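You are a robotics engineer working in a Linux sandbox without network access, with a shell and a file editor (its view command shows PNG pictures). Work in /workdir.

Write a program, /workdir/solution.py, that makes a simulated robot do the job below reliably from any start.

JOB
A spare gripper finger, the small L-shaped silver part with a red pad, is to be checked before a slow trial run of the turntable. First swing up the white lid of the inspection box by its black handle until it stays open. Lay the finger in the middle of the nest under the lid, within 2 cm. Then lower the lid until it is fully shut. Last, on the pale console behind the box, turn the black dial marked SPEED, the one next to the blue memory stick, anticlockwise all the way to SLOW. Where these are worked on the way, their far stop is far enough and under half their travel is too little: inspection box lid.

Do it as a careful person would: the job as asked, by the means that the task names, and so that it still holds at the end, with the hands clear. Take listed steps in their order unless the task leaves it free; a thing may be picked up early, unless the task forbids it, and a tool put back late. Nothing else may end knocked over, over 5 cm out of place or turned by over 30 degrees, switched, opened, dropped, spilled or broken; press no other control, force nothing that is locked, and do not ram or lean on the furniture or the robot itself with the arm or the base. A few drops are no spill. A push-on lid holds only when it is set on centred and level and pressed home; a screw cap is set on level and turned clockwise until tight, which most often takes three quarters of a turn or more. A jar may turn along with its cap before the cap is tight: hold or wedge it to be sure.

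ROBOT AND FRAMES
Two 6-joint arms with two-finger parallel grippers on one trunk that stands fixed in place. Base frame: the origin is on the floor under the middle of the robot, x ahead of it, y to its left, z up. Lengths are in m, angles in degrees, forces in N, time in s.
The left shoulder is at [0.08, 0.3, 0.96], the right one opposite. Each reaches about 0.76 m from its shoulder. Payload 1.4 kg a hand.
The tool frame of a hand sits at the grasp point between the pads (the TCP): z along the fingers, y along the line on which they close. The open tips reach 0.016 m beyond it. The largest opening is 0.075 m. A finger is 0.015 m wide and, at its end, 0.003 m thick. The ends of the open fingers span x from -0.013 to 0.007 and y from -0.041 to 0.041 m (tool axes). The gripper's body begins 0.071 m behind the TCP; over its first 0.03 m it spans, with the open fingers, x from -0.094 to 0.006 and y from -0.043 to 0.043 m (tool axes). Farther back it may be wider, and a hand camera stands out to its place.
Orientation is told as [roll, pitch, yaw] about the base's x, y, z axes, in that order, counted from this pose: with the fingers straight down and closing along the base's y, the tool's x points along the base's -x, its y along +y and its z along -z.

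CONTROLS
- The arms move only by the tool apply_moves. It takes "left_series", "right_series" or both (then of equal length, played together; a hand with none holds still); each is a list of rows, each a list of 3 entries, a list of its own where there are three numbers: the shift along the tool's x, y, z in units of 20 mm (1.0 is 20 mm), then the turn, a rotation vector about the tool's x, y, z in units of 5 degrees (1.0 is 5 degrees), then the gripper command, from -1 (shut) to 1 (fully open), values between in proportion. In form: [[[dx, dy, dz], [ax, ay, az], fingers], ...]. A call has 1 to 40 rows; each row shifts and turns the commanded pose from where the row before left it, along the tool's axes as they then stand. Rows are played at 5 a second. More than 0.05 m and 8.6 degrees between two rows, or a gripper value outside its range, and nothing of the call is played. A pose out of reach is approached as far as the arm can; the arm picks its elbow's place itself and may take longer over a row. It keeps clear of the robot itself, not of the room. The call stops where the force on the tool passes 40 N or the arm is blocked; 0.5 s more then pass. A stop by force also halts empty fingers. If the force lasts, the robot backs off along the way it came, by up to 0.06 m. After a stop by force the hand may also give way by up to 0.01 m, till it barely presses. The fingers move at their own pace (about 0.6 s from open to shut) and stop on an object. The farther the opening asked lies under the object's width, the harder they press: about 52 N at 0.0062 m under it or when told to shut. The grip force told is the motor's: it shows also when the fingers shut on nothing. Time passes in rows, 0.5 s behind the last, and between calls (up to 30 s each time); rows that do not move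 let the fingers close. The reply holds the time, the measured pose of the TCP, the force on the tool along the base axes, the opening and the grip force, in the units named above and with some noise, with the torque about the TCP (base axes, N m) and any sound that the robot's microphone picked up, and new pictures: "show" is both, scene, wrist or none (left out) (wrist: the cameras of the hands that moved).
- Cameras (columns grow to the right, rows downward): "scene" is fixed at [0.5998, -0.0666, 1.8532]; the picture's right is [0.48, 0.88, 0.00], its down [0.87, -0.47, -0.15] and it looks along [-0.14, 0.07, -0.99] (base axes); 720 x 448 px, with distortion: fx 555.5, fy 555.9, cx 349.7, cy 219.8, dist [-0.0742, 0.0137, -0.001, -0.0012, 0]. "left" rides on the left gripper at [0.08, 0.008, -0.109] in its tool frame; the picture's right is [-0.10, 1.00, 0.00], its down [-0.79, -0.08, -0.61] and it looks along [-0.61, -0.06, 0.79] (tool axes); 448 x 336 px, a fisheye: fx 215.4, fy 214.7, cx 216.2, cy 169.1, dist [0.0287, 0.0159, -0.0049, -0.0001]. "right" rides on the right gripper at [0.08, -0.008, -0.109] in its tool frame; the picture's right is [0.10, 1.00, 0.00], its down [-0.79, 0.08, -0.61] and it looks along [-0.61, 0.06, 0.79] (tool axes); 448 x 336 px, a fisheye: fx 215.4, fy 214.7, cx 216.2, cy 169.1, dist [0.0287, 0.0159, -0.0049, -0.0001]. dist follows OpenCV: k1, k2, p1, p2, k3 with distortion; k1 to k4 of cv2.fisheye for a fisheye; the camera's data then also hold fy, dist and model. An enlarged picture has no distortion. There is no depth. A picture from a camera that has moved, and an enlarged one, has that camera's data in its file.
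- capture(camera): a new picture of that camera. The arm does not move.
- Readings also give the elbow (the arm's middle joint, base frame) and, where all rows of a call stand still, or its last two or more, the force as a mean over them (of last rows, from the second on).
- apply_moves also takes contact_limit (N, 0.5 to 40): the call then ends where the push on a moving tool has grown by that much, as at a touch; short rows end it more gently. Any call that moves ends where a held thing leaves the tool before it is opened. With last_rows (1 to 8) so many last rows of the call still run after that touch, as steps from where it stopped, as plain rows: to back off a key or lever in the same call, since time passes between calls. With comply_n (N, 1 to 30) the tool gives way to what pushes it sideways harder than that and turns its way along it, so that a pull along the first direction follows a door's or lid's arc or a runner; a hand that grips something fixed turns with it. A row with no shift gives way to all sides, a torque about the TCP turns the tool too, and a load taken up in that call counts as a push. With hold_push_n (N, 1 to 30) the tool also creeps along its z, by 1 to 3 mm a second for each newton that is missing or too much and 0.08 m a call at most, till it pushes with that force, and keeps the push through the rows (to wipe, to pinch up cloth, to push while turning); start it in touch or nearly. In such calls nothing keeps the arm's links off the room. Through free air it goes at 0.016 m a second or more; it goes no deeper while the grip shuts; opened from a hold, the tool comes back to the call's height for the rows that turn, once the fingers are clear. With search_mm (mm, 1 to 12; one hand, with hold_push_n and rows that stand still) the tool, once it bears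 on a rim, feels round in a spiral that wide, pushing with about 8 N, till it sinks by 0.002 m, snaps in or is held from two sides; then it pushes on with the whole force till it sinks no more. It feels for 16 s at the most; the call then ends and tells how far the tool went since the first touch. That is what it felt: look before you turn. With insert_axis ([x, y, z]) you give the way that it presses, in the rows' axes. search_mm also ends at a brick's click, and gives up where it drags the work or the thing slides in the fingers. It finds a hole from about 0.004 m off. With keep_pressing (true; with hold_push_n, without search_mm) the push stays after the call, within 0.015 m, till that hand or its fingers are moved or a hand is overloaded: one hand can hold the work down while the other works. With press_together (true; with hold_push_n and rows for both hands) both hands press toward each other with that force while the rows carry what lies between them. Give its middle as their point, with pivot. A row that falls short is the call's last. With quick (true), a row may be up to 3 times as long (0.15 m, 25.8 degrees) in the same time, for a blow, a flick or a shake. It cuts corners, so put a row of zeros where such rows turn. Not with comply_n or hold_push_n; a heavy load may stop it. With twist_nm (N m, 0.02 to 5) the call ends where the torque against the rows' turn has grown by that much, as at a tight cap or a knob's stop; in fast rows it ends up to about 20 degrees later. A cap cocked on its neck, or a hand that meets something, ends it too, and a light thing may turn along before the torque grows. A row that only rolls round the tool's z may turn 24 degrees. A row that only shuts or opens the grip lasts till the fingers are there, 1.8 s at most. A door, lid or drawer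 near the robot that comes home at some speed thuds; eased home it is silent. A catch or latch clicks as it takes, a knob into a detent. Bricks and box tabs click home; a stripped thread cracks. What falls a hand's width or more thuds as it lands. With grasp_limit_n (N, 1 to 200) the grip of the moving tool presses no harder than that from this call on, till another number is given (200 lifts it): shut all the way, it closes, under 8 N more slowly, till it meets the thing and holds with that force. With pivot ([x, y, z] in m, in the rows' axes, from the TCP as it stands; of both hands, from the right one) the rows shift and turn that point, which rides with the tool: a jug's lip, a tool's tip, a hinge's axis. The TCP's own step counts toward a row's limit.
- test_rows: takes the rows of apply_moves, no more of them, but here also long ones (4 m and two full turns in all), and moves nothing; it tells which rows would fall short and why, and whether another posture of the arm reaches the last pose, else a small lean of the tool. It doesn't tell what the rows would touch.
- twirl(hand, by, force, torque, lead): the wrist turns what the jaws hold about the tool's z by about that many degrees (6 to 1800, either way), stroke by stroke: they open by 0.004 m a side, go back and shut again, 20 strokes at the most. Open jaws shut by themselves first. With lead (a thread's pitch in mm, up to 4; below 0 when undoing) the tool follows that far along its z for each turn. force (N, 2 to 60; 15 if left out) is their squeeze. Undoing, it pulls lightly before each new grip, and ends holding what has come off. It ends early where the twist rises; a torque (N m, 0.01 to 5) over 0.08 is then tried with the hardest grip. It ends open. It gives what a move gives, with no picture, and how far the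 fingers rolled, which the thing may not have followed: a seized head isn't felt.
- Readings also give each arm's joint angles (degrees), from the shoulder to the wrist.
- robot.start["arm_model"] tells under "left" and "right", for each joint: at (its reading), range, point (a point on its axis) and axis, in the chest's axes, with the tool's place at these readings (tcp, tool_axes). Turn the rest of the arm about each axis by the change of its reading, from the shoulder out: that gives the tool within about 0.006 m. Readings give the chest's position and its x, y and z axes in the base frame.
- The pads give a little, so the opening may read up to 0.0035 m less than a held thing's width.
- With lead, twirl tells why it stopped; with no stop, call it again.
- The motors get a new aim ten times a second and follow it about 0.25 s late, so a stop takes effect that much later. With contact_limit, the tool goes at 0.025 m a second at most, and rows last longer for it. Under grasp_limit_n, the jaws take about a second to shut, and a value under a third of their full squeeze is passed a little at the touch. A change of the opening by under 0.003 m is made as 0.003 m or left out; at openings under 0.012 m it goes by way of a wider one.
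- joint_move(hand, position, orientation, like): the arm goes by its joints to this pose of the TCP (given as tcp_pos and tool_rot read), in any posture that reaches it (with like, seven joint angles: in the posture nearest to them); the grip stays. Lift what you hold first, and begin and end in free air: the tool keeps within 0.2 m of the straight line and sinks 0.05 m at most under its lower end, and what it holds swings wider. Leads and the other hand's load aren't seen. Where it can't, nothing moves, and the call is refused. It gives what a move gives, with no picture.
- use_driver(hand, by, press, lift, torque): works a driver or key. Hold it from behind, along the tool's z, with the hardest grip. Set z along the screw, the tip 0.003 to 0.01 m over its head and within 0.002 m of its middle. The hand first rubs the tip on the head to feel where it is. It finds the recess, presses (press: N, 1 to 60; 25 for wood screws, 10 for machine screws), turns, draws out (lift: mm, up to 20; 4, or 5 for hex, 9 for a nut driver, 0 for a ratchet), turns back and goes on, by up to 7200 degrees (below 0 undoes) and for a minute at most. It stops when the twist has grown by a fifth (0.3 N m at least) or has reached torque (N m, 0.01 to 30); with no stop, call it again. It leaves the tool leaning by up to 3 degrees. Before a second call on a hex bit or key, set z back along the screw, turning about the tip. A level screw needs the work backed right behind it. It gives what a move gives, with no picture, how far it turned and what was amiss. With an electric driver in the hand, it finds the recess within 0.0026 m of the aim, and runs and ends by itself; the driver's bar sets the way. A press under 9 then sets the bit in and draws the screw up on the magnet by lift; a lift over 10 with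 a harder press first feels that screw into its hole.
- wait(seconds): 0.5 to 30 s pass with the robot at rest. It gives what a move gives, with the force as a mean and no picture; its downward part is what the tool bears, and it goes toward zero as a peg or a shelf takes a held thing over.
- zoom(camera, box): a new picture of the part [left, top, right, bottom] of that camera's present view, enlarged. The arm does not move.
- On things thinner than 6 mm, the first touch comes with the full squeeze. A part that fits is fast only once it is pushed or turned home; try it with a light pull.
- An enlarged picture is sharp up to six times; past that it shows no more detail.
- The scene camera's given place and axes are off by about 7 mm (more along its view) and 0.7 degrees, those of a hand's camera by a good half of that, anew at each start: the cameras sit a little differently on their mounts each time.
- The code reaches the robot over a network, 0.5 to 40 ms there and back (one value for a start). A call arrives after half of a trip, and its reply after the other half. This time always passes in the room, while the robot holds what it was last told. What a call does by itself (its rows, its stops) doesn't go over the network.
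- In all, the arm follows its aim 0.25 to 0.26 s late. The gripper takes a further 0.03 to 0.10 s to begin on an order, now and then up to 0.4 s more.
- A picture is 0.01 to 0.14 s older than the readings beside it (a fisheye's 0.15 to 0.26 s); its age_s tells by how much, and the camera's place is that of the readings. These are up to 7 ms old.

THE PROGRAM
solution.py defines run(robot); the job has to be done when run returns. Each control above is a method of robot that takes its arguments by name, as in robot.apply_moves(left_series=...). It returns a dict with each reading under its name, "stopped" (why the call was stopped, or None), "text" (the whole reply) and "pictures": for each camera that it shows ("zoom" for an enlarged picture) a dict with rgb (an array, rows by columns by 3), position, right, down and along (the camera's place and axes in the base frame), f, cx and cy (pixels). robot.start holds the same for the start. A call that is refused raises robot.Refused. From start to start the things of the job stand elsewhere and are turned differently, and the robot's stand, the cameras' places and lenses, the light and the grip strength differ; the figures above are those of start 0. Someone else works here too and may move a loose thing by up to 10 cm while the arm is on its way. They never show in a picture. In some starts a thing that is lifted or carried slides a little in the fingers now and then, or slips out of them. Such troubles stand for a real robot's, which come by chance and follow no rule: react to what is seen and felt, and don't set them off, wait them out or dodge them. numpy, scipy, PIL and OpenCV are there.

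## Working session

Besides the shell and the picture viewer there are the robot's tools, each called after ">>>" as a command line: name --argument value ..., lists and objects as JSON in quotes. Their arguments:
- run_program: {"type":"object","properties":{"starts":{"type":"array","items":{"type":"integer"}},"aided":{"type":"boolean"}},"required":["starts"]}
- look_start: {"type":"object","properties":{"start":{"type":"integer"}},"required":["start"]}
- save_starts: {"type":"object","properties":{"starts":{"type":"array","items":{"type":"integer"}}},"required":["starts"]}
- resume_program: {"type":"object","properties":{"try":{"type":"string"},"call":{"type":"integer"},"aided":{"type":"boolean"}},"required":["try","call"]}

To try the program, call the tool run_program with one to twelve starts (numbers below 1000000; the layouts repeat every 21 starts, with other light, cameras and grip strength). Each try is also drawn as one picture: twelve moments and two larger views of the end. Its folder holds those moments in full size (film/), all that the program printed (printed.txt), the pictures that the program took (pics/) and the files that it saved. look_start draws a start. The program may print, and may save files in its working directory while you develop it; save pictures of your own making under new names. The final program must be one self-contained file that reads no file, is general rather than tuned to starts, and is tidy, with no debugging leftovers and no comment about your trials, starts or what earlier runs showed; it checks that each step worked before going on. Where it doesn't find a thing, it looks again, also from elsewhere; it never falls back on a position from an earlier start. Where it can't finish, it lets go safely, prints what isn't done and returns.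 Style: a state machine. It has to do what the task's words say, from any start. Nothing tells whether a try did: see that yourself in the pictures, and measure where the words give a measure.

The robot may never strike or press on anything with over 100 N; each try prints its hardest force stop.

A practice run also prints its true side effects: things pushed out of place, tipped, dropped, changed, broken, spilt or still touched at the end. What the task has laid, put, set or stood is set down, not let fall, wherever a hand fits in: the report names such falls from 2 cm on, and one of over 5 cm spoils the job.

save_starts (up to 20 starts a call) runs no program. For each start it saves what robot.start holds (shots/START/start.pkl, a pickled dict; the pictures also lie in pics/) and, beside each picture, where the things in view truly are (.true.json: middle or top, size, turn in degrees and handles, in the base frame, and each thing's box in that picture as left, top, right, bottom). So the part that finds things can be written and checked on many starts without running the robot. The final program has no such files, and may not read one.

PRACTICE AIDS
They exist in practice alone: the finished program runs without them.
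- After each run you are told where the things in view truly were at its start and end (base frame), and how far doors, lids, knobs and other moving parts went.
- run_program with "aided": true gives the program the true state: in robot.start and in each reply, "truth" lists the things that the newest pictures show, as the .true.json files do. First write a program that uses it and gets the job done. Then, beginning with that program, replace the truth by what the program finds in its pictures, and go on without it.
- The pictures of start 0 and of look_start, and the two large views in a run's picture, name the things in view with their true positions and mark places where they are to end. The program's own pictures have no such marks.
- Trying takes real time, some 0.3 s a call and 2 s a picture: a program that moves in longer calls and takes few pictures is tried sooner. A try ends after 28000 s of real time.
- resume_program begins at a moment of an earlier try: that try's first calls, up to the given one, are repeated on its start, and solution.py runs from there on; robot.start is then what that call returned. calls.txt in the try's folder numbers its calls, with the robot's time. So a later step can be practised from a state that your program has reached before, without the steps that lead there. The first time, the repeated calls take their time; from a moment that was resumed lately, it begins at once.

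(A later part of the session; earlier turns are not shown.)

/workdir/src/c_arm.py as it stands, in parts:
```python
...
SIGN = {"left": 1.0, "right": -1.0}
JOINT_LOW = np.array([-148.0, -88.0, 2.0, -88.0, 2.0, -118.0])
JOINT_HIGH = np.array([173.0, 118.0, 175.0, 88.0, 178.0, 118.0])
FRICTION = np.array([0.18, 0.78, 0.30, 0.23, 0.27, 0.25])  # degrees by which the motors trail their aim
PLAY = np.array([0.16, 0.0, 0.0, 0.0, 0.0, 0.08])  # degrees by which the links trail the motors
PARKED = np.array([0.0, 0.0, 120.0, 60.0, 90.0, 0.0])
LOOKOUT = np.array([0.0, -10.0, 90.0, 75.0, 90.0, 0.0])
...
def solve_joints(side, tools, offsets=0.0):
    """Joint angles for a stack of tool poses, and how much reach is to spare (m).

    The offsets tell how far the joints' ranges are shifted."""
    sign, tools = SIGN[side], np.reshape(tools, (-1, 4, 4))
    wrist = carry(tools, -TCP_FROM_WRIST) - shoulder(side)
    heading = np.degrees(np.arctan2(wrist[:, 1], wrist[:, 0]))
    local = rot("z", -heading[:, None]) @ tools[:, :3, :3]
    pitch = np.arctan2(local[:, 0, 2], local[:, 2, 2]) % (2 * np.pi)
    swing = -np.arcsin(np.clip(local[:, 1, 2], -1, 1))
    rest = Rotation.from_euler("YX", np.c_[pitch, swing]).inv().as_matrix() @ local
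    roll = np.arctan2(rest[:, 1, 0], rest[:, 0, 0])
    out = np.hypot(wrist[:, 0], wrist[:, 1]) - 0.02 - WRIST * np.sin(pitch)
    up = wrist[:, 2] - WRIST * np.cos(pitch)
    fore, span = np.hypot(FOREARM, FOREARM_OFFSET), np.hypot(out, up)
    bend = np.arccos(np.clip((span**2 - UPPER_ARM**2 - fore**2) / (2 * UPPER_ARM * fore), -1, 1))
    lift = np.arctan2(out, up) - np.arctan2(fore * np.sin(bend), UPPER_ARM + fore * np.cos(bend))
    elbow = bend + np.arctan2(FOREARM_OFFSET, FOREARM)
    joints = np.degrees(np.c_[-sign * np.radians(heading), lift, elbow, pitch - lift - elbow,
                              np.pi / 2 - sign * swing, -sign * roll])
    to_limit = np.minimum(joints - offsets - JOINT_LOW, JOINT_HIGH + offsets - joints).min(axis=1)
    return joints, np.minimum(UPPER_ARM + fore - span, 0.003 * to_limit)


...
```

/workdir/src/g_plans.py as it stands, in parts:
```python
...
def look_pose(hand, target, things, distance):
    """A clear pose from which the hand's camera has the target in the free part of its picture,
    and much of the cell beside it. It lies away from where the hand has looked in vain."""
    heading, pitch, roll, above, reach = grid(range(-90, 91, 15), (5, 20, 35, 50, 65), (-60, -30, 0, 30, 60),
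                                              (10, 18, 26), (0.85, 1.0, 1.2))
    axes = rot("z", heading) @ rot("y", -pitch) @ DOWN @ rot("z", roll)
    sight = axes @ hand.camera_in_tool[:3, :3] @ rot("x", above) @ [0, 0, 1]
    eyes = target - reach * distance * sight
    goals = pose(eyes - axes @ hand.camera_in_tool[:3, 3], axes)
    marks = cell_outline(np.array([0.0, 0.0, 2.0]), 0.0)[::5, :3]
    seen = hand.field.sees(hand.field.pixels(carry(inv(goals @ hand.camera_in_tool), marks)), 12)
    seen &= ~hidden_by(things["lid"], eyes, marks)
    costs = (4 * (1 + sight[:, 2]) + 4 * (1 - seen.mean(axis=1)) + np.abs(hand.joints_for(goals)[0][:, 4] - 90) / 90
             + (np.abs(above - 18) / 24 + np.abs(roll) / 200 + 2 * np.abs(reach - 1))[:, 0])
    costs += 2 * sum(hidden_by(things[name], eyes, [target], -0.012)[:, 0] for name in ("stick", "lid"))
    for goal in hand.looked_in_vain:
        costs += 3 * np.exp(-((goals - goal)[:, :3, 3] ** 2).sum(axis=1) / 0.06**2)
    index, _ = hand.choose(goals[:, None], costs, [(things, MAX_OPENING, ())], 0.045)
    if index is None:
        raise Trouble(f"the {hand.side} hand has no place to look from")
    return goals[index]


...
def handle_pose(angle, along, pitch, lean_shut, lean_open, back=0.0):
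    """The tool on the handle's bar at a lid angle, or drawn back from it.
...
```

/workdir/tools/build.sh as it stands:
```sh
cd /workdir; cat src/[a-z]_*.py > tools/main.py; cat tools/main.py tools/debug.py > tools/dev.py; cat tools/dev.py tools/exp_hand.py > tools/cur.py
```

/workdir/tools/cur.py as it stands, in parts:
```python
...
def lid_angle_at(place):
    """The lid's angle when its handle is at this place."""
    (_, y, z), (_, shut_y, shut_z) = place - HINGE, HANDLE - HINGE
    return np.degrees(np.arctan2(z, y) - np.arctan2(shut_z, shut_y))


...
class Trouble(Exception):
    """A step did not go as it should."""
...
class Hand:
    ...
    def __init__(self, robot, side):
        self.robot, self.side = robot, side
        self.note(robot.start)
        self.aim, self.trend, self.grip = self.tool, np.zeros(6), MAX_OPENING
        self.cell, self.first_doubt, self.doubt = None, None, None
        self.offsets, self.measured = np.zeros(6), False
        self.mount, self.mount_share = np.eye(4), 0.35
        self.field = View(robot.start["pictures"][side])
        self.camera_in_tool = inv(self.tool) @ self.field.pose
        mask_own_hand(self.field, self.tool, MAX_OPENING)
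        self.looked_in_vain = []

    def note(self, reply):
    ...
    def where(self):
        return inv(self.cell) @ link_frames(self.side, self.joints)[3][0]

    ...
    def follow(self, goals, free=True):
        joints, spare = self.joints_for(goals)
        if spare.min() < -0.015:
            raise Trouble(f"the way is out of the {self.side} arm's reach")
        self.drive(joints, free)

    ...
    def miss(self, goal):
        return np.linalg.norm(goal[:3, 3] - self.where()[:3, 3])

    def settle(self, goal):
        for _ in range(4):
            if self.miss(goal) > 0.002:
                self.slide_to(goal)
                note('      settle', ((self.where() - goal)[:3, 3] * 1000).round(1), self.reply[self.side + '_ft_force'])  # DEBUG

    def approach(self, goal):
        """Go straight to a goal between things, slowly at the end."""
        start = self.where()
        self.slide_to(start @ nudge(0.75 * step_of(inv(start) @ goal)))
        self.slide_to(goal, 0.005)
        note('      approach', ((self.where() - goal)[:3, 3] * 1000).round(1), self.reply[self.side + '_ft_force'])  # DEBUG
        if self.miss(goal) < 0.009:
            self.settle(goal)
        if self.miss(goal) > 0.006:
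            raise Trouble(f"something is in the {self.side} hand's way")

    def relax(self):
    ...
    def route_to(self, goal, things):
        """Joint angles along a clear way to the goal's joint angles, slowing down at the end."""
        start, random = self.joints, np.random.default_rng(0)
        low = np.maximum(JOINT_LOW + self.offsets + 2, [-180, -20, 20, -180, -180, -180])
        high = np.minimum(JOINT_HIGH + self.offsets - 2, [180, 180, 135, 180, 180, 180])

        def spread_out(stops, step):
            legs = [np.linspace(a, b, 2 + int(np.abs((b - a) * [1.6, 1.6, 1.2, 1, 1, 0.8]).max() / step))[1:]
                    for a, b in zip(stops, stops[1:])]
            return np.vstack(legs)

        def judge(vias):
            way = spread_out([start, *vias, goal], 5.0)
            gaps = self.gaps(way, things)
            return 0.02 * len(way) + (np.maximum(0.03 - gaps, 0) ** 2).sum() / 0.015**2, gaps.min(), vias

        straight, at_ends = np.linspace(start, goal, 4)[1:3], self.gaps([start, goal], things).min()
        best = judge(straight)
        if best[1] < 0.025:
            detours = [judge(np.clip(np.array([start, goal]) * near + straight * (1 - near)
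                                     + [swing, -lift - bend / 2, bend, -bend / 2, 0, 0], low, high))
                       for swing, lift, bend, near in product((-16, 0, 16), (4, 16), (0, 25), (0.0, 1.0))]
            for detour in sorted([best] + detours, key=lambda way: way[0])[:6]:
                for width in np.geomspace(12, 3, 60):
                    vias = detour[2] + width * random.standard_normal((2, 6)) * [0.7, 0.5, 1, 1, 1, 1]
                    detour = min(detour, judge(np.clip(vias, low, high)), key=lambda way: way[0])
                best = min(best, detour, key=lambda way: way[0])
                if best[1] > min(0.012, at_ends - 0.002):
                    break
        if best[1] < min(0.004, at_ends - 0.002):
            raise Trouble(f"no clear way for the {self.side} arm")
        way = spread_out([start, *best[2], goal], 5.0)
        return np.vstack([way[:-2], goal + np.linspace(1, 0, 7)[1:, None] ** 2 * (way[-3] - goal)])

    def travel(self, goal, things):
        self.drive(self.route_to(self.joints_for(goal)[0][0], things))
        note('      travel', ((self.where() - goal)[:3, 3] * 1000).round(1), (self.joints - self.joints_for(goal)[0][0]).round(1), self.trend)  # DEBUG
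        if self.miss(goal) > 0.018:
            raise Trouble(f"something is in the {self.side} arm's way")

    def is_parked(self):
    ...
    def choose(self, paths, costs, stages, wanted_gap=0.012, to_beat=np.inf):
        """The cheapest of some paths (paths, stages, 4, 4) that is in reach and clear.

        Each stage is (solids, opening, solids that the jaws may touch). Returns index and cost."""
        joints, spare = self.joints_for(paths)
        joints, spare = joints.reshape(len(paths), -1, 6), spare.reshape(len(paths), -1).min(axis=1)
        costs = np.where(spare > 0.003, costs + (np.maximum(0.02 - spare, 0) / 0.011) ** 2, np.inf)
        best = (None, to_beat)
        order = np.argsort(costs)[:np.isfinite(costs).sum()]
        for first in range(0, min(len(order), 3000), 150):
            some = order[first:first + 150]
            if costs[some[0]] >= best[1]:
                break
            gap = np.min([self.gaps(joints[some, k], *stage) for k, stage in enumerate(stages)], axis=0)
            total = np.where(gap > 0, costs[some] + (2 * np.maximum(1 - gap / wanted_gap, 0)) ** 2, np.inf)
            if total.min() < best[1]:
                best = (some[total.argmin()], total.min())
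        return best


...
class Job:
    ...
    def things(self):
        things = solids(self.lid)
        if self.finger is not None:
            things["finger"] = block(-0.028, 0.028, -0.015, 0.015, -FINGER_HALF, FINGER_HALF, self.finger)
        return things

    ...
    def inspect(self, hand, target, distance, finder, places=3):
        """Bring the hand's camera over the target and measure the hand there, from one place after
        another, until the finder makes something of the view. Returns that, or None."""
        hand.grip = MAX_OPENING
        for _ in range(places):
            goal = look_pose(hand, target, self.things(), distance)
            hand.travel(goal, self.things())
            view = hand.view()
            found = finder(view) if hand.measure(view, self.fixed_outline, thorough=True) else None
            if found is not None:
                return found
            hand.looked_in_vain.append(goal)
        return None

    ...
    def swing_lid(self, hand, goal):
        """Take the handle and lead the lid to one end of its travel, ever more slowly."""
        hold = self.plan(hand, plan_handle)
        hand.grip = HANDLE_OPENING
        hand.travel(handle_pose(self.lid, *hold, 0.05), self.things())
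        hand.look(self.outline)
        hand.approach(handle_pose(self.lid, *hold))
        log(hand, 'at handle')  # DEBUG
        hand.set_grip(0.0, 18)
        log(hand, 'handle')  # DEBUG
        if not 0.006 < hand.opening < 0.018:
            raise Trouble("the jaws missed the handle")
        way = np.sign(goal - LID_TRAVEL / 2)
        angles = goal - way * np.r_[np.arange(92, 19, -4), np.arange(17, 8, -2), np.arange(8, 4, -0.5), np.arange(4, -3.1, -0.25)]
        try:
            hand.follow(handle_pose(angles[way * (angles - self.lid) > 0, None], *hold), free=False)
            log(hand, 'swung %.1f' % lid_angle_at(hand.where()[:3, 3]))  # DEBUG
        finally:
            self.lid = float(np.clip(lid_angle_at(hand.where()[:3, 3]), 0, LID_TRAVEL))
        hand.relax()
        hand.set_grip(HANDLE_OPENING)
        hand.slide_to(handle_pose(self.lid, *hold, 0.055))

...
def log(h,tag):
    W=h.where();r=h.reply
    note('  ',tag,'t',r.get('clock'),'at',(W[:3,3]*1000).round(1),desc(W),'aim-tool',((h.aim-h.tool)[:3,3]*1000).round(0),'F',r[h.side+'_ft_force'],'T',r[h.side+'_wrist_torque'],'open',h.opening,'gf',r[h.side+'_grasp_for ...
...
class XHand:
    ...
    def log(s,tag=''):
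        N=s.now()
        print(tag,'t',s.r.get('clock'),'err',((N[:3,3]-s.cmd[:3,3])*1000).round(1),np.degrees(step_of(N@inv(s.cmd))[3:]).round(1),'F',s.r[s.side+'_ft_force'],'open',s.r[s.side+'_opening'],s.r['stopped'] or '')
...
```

```bash
cd /workdir; python - <<'E'
p='src/c_arm.py';s=open(p).read()
s=s.replace("JOINT_LOW = np.array([-148.0, -88.0, 2.0, -88.0, 2.0, -118.0])","JOINT_LOW = np.array([-148.0, -88.0, 2.0, -80.0, 2.0, -118.0])")
s=s.replace("JOINT_HIGH = np.array([173.0, 118.0, 175.0, 88.0, 178.0, 118.0])","JOINT_HIGH = np.array([173.0, 118.0, 175.0, 80.0, 178.0, 118.0])")
s=s.replace('''    The offsets tell how far the joints' ranges are shifted."""''','''    Both the angles and their readings, which are less by the offsets, must keep within range."""''')
s=s.replace("    to_limit = np.minimum(joints - offsets - JOINT_LOW, JOINT_HIGH + offsets - joints).min(axis=1)\n",
"    to_limit = np.minimum(joints - np.maximum(offsets, 0) - JOINT_LOW, JOINT_HIGH + np.minimum(offsets, 0) - joints).min(axis=1)\n")
s=s.replace("PARKED = ","# Between goals the elbow stays bent, since friction reads as a large force on a stretched arm.\nEASY_LOW = np.array([-120.0, -20.0, 45.0, -70.0, 15.0, -108.0])\nEASY_HIGH = np.array([120.0, 100.0, 135.0, 70.0, 165.0, 108.0])\nPARKED = ")
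open(p,'w').write(s)

p='src/f_hand.py';s=open(p).read()
s=s.replace('''        low = np.maximum(JOINT_LOW + self.offsets + 2, [-180, -20, 20, -180, -180, -180])
        high = np.minimum(JOINT_HIGH + self.offsets - 2, [180, 180, 135, 180, 180, 180])
''','')
s=s.replace('''        def judge(vias):
''','''        def judge(vias):
            vias = np.clip(vias, np.min([EASY_LOW, start, goal], axis=0), np.max([EASY_HIGH, start, goal], axis=0))
''')
s=s.replace('''            detours = [judge(np.clip(np.array([start, goal]) * near + straight * (1 - near)
                                     + [swing, -lift - bend / 2, bend, -bend / 2, 0, 0], low, high))
                       for swing, lift, bend, near in product((-16, 0, 16), (4, 16), (0, 25), (0.0, 1.0))]
''','''            detours = [judge(vias + np.array([swing, -lift - bend / 2, bend, -bend / 2, 0, 0]))
                       for vias, swing, lift, bend in product((straight, [start, goal]), (-16, 0, 16), (4, 16), (0, 25))]
''')
s=s.replace("detour = min(detour, judge(np.clip(vias, low, high)), key=lambda way: way[0])","detour = min(detour, judge(vias), key=lambda way: way[0])")
s=s.replace("        self.looked_in_vain = []\n","        self.shunned = []  # postures that did not work out\n")
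s=s.replace('''        if self.miss(goal) > 0.006:
            raise Trouble(f"something is in the {self.side} hand's way")
''','''        self.expect(goal, 0.006)
''')
s=s.replace('''        if self.miss(goal) > 0.018:
            raise Trouble(f"something is in the {self.side} arm's way")
''','''        self.expect(goal, 0.018)
''')
s=s.replace('''    def settle(self, goal):''','''    def expect(self, goal, within):
        if self.miss(goal) > within:
            self.shunned.append(self.joints)
            raise Trouble(f"something is in the {self.side} arm's way")

    def settle(self, goal):''')
s=s.replace('''        costs = np.where(spare > 0.003, costs + (np.maximum(0.02 - spare, 0) / 0.011) ** 2, np.inf)
''','''        costs = np.where(spare > 0.004, costs + (np.maximum(0.022 - spare, 0) / 0.009) ** 2, np.inf)
        for posture in self.shunned:
            costs += 2 * np.exp(-(((joints - posture) / [8, 8, 12, 15, 15, 30]) ** 2).sum(axis=2)).max(axis=1)
''')
open(p,'w').write(s)

p='src/g_plans.py';s=open(p).read()
s=s.replace('''    and much of the cell beside it. It lies away from where the hand has looked in vain."""''','''    and much of the cell beside it."""''')
s=s.replace('''    for goal in hand.looked_in_vain:
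        costs += 3 * np.exp(-((goals - goal)[:, :3, 3] ** 2).sum(axis=1) / 0.06**2)
''','')
open(p,'w').write(s)

p='src/h_job.py';s=open(p).read()
s=s.replace('''            goal = look_pose(hand, target, self.things(), distance)
            hand.travel(goal, self.things())
''','''            hand.travel(look_pose(hand, target, self.things(), distance), self.things())
''')
s=s.replace("            hand.looked_in_vain.append(goal)\n","            hand.shunned.append(hand.joints)\n")
s=s.replace('''            log(hand, 'swung %.1f' % lid_angle_at(hand.where()[:3, 3]))  # DEBUG
''','''            log(hand, 'swung %.1f' % lid_angle_at(hand.where()[:3, 3]))  # DEBUG
            lag = min(way * (goal - lid_angle_at(hand.where()[:3, 3])), 8.0)
            if lag > 1.0:
                hand.follow(handle_pose(goal + way * np.arange(3.5, 4.5 + lag, 0.5)[:, None], *hold), free=False)
                log(hand, 'pushed %.1f' % lid_angle_at(hand.where()[:3, 3]))  # DEBUG
''')
open(p,'w').write(s)
E
sh tools/build.sh; cd tools; cat map.py; cat lp.py
```

```text
from c2 import *
for n in sys.argv[1]:
    h=hand_for('left',CELLS[n]);print(n,'x:',np.arange(-0.10,0.27,0.03).round(2))
    for y in (0.05,0.09,0.12,0.134,0.14,0.15,0.18,0.24,0.30,0.35):
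        row=[]
        for x in np.arange(-0.10,0.27,0.03):
            f=pose((x,y,0.808));S=solids(95)
            P=carry(f,np.c_[FINGER_CORNERS,np.zeros(7)])
            if min(distance_to(S[k],P).min() for k in('base','screws','plates','left post'))<0: row.append('   . ');continue
            p,c=plan_transfer(h,f);row.append('  -- ' if p is None else '%4.1f%s'%(min(c,99),{30:' ',12:'l',55:'L'}[round(p.width*1e3)]))
        print('%.3f'%y,''.join(row),flush=True)
from c2 import *
ims=[]
for n,side in (('a','right'),('b','left'),('e','left'),('e','right'),('f','left'),('f','right')):
    h=hand_for(side,CELLS[n])
    for lid,target,dist in ((0,carry(lid_frame(0),[0,0,.855]),.24),(95,carry(lid_frame(95),[0,0,.855])*[1,.6,1],.24),(95,NEST+[0.03,0.13,-0.01],.22),(0,DIAL,.2)):
        im=np.zeros((336,448,3),np.uint8);im[h.field.blind>0]=70
        t=time.time()
        try:
            g=look_pose(h,target,solids(lid),dist);F=inv(g@h.camera_in_tool);o=whole_outline(inv(F)[:3,3],lid)
            px=h.field.pixels(carry(F,o[:,:3]))
            for u in px[h.field.sees(px)]: cv2.circle(im,tuple(np.rint(u).astype(int).tolist()),1,(255,255,255),-1)
            cv2.circle(im,tuple(np.rint(h.field.pixels(carry(F,target))).astype(int).tolist()),4,(255,0,0),-1)
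            label(im,'%s %s %s %.1fs'%(n,side,(inv(F)[:3,3]*1000).round(),time.time()-t))
        except Trouble: pass
        ims.append(im)
sheet(ims,4)
```

```bash
cd /workdir; ls; wc -l src/*.py tools/main.py; cat tools/build.sh
```

```text
pics
runs
shots
solution.py
src
start0
tools
view
    66 src/a_geom.py
    84 src/b_cell.py
    98 src/c_arm.py
   303 src/d_vision.py
   200 src/e_find.py
   266 src/f_hand.py
   174 src/g_plans.py
   360 src/h_job.py
  1551 tools/main.py
  3102 total
cd /workdir; cat src/[a-z]_*.py > tools/main.py; cat tools/main.py tools/debug.py > tools/dev.py; cat tools/dev.py tools/exp_hand.py > tools/cur.py
```

```bash
cd /workdir; cat src/a_geom.py src/b_cell.py src/c_arm.py
```

```text
from collections import Counter
from contextlib import suppress
from dataclasses import dataclass
from enum import Enum
from itertools import combinations, product

import cv2
import numpy as np
from scipy.spatial.transform import Rotation

# ---------------------------------------------------------------- geometry

DOWN = np.diag([-1.0, 1.0, -1.0])  # tool axes at roll = pitch = yaw = 0


def rot(axes, degrees):
    return Rotation.from_euler(axes, degrees, degrees=True).as_matrix()


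def pose(position=(0.0, 0.0, 0.0), axes=np.eye(3)):
    """A 4 x 4 pose; both arguments may be stacks."""
    position, axes = np.asarray(position, float), np.asarray(axes, float)
    out = np.zeros(np.broadcast_shapes(position.shape[:-1], axes.shape[:-2]) + (4, 4))
    out[..., :3, :3], out[..., :3, 3], out[..., 3, 3] = axes, position, 1.0
    return out


def inv(frame):
    return np.linalg.inv(frame)


def carry(frame, points):
    """Points given in a frame (or in each of a stack of frames), told in its parent."""
    points = np.asarray(points, float)
    if points.ndim == 1:
        return frame[..., :3, :3] @ points + frame[..., :3, 3]
    return points @ np.swapaxes(frame[..., :3, :3], -1, -2) + frame[..., None, :3, 3]


def turned_about(point, axes):
    return pose(point, axes) @ pose(-np.asarray(point, float))


def nudge(step):
    """The pose for a shift (first three) and a rotation vector (last three)."""
    step = np.asarray(step, float)
    return pose(step[..., :3], Rotation.from_rotvec(step[..., 3:]).as_matrix())


def step_of(frame):
    return np.r_[frame[:3, 3], Rotation.from_matrix(frame[:3, :3]).as_rotvec()]


def unit(vectors):
    vectors = np.asarray(vectors, float)
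    return vectors / (np.linalg.norm(vectors, axis=-1, keepdims=True) + 1e-12)


def line_between(start, end, shift=0.02, turn=6.0):
    """Poses along the straight way from start (left out) to end."""
    step = step_of(inv(start) @ end)
    count = max(np.linalg.norm(step[:3]) / shift, np.degrees(np.linalg.norm(step[3:])) / turn)
    count = max(1, int(np.ceil(count)))
    return start @ nudge(np.arange(1, count + 1)[:, None] / count * step)


# ---------------------------------------------------------------- the cell
# The inspection box and the console are bolted to one bench. Their drawing is given in the
# cell frame: origin on the floor under the lid's middle, x along the hinge, y from the hinge
# toward the handle. Where that frame lies is found in the pictures.

BENCH_TOP = 0.800
BASE_TOP = 0.8283
CONSOLE_TOP = 0.8604
LID = (-0.073, 0.073, -0.061, 0.056, 0.829, 0.889)
CONSOLE = (-0.0935, 0.3155, -0.3547, -0.1672, BENCH_TOP, CONSOLE_TOP)
HINGE = np.array([0.0, -0.067, 0.837])
HANDLE = np.array([0.0, 0.039, 0.921])
LID_TRAVEL = 95.0
NEST = np.array([0.0, -0.003, 0.824])
NEST_HALF = np.array([0.060, 0.045])
DISPLAY = np.array([0.034, 0.090, 0.8305])
DISPLAY_HALF = np.array([0.042, 0.015])
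PINS = np.array([(-0.032, -0.003, 0.828), (0.032, -0.003, 0.828)])
DIAL = np.array([-0.008, -0.322, 0.880])
DIAL_TOP = 0.889
SLOW_HEADING = -40.0  # of the dial's pointer at its anticlockwise stop


def block(x0, x1, y0, y1, z0, z1, frame=np.eye(4)):
    """A solid block, as the inverse of its pose and its half sizes."""
    low, high = np.array([x0, y0, z0]), np.array([x1, y1, z1])
    return inv(frame @ pose((low + high) / 2)), (high - low) / 2


def lid_frame(angle):
    return turned_about(HINGE, rot("x", angle))


def lid_angle_at(place):
    """The lid's angle when its handle is at this place."""
    (_, y, z), (_, shut_y, shut_z) = place - HINGE, HANDLE - HINGE
    return np.degrees(np.arctan2(z, y) - np.arctan2(shut_z, shut_y))


def solids(lid_angle):
    lid = lid_frame(lid_angle)
    return {
        "bench": block(-0.130, 1.2, -0.395, 0.383, 0.0, BENCH_TOP),
        "left post": block(-0.135, -0.095, 0.348, 0.388, 0.0, 1.6),
        "right post": block(-0.135, -0.095, -0.400, -0.360, 0.0, 1.6),
        "beam": block(-0.135, -0.095, -0.400, 0.388, 1.50, 1.6),
        "base": block(-0.085, 0.085, -0.080, 0.1155, BENCH_TOP, NEST[2]),
        "front rim": block(-0.085, 0.085, 0.042, 0.1155, BENCH_TOP, BASE_TOP),
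        "near rim": block(-0.085, -0.060, -0.080, 0.042, BENCH_TOP, BASE_TOP),
        "far rim": block(0.060, 0.085, -0.080, 0.042, BENCH_TOP, BASE_TOP),
        "near pin": block(-0.0345, -0.0295, -0.0055, -0.0005, NEST[2], 0.832),
        "far pin": block(0.0295, 0.0345, -0.0055, -0.0005, NEST[2], 0.832),
        "display": block(-0.008, 0.076, 0.075, 0.105, BASE_TOP, 0.8305),
        "check button": block(-0.061, -0.039, 0.076, 0.098, BASE_TOP, 0.834),
        "lid": block(*LID, lid),
        "handle": block(-0.050, 0.050, 0.034, 0.044, 0.889, 0.926, lid),
        "console": block(*CONSOLE),
        "buttons": block(-0.076, 0.108, -0.225, -0.197, CONSOLE_TOP, 0.866),
        "socket": block(-0.084, -0.0565, -0.333, -0.311, CONSOLE_TOP, 0.8745),
        "stick": block(-0.079, -0.061, -0.3265, -0.3175, CONSOLE_TOP, 0.919),
        "dial": block(-0.022, 0.006, -0.341, -0.303, CONSOLE_TOP, DIAL_TOP),
        "other dials": block(0.057, 0.255, -0.345, -0.300, CONSOLE_TOP, 0.892),
        "stop button": block(0.250, 0.294, -0.233, -0.189, CONSOLE_TOP, 0.910),
        "screws": block(0.118, 0.150, -0.010, 0.100, BENCH_TOP, 0.813),
        "plates": block(0.165, 0.470, -0.130, 0.102, BENCH_TOP, 0.835),
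    }


def distance_to(solid, points):
    frame, half = solid
    over = np.abs(carry(frame, points)) - half
    return np.linalg.norm(np.maximum(over, 0), axis=-1) + np.minimum(over.max(axis=-1), 0)


def hidden_by(solid, eye, points, shrink=0.002):
    """Which of the points the solid hides from the eye (or from each of a stack of eyes)."""
    frame, half = solid
    start = carry(frame, eye)[..., None, :]
    way = carry(frame, points) - start + 1e-12
    near, far = (shrink - half - start) / way, (half - shrink - start) / way
    enter, leave = np.minimum(near, far).max(axis=-1), np.maximum(near, far).min(axis=-1)
    return (enter < leave) & (enter < 1) & (leave > 0)


# ---------------------------------------------------------------- the arms

SIGN = {"left": 1.0, "right": -1.0}
JOINT_LOW = np.array([-148.0, -88.0, 2.0, -80.0, 2.0, -118.0])
JOINT_HIGH = np.array([173.0, 118.0, 175.0, 80.0, 178.0, 118.0])
FRICTION = np.array([0.18, 0.78, 0.30, 0.23, 0.27, 0.25])  # degrees by which the motors trail their aim
PLAY = np.array([0.16, 0.0, 0.0, 0.0, 0.0, 0.08])  # degrees by which the links trail the motors
# Between goals the elbow stays bent, since friction reads as a large force on a stretched arm.
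EASY_LOW = np.array([-120.0, -20.0, 45.0, -70.0, 15.0, -108.0])
EASY_HIGH = np.array([120.0, 100.0, 135.0, 70.0, 165.0, 108.0])
PARKED = np.array([0.0, 0.0, 120.0, 60.0, 90.0, 0.0])
LOOKOUT = np.array([0.0, -10.0, 90.0, 75.0, 90.0, 0.0])
UPPER_ARM, FOREARM, FOREARM_OFFSET, WRIST = 0.264, 0.245, 0.060, 0.0738
TCP_FROM_WRIST = np.array([0.044, 0.0, 0.1665])
TIP = 0.016
MAX_OPENING = 0.075


def shoulder(side):
    return np.array([0.06, 0.3 * SIGN[side], 0.96])


def link_frames(side, joints):
    """Frames of the upper arm, forearm, wrist link and tool for a stack of joint angles."""
    sign, q = SIGN[side], np.atleast_2d(joints).T[:, :, None]
    upper = pose(shoulder(side), rot("z", -sign * q[0])) @ pose([0.02, 0, 0], rot("y", q[1]))
    fore = upper @ pose([0, 0, UPPER_ARM], rot("y", q[2]))
    wrist = fore @ pose([-FOREARM_OFFSET, 0, FOREARM], rot("y", q[3]))
    roll = wrist @ pose([0, 0, WRIST], rot("x", -sign * (q[4] - 90)) @ rot("z", -sign * q[5]))
    return upper, fore, wrist, roll @ pose(TCP_FROM_WRIST)


def solve_joints(side, tools, offsets=0.0):
    """Joint angles for a stack of tool poses, and how much reach is to spare (m).

    Both the angles and their readings, which are less by the offsets, must keep within range."""
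    sign, tools = SIGN[side], np.reshape(tools, (-1, 4, 4))
    wrist = carry(tools, -TCP_FROM_WRIST) - shoulder(side)
    heading = np.degrees(np.arctan2(wrist[:, 1], wrist[:, 0]))
    local = rot("z", -heading[:, None]) @ tools[:, :3, :3]
    pitch = np.arctan2(local[:, 0, 2], local[:, 2, 2]) % (2 * np.pi)
    swing = -np.arcsin(np.clip(local[:, 1, 2], -1, 1))
    rest = Rotation.from_euler("YX", np.c_[pitch, swing]).inv().as_matrix() @ local
    roll = np.arctan2(rest[:, 1, 0], rest[:, 0, 0])
    out = np.hypot(wrist[:, 0], wrist[:, 1]) - 0.02 - WRIST * np.sin(pitch)
    up = wrist[:, 2] - WRIST * np.cos(pitch)
    fore, span = np.hypot(FOREARM, FOREARM_OFFSET), np.hypot(out, up)
    bend = np.arccos(np.clip((span**2 - UPPER_ARM**2 - fore**2) / (2 * UPPER_ARM * fore), -1, 1))
    lift = np.arctan2(out, up) - np.arctan2(fore * np.sin(bend), UPPER_ARM + fore * np.cos(bend))
    elbow = bend + np.arctan2(FOREARM_OFFSET, FOREARM)
    joints = np.degrees(np.c_[-sign * np.radians(heading), lift, elbow, pitch - lift - elbow,
                              np.pi / 2 - sign * swing, -sign * roll])
    to_limit = np.minimum(joints - np.maximum(offsets, 0) - JOINT_LOW, JOINT_HIGH + np.minimum(offsets, 0) - joints).min(axis=1)
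    return joints, np.minimum(UPPER_ARM + fore - span, 0.003 * to_limit)


# A jaw's sections, from the tip back: z, least x and thickness, in the tool frame.
JAW = [(TIP, -0.006, 0.004), (0.0, -0.018, 0.008), (-0.015, -0.032, 0.013),
       (-0.030, -0.057, 0.019), (-0.047, -0.096, 0.027), (-0.060, -0.096, 0.027)]


def jaw_points(way, opening):
    return np.array([(x, way * (opening / 2 + out), z) for z, back, thick in JAW
                     for x in np.linspace(0.007, back, 2 + int(-back / 0.025)) for out in (0, thick)])


def hand_balls(side, opening):
    """Balls (x, y, z, radius) in the tool frame that stand for the hand behind its jaws."""
    body = [(x, y, -0.075, 0.018) for x in (-0.008, -0.045, -0.085) for y in (-0.03, 0.0, 0.03)]
    motors = [(-0.044, 0.0, z, 0.033) for z in (-0.11, -0.14, -0.17)] + [(-0.095, 0.0, -0.10, 0.02)]
    camera = [(x, 0.004 * SIGN[side], -0.122, 0.009) for x in (0.005, 0.025, 0.045, 0.065)]
    return np.array(body + motors + camera + [(0.088, 0.008 * SIGN[side], -0.119, 0.021)])


UPPER_BALLS = np.array([(0, 0, z, 0.045) for z in (0.13, 0.20, 0.264)])
FORE_BALLS = np.array([(-FOREARM_OFFSET, 0, z, 0.042) for z in np.linspace(0.03, FOREARM, 7)])
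WRIST_BALLS = np.array([(0, 0, 0.035, 0.04), (-0.055, 0, WRIST, 0.038), (-0.05, 0, 0.035, 0.03)])


TRUNK = block(-0.2, 0.10, -0.38, 0.38, 0.0, 1.3)
OTHER_ARM = {"left": block(0.0, 0.38, -0.37, -0.23, 0.85, 1.3), "right": block(0.0, 0.38, 0.23, 0.37, 0.85, 1.3)}


def clearance(side, joints, opening, cell, things, spare_jaws=()):
    """Least gap between the arm and the solids or the robot itself, for each of a stack of joint
    angles. The jaws may touch the solids named in spare_jaws."""
    jaws = np.vstack([jaw_points(way, opening) for way in (-1, 1)])
    parts = (UPPER_BALLS, FORE_BALLS, WRIST_BALLS,
             np.vstack([hand_balls(side, opening), np.c_[jaws, np.zeros(len(jaws))]]))
    points = np.concatenate([carry(frame, balls[:, :3]) for frame, balls in zip(link_frames(side, joints), parts)], axis=1)
    radii, wrist = np.vstack(parts)[:, 3], len(UPPER_BALLS) + len(FORE_BALLS)
    gaps = [distance_to(OTHER_ARM[side], points) - radii, (distance_to(TRUNK, points) - radii)[:, wrist:]]
    points = carry(inv(cell), points)
    for name, solid in things.items():
        gaps.append((distance_to(solid, points) - radii)[:, :len(radii) - len(jaws) * (name in spare_jaws)])
    return np.hstack(gaps).min(axis=1)
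```

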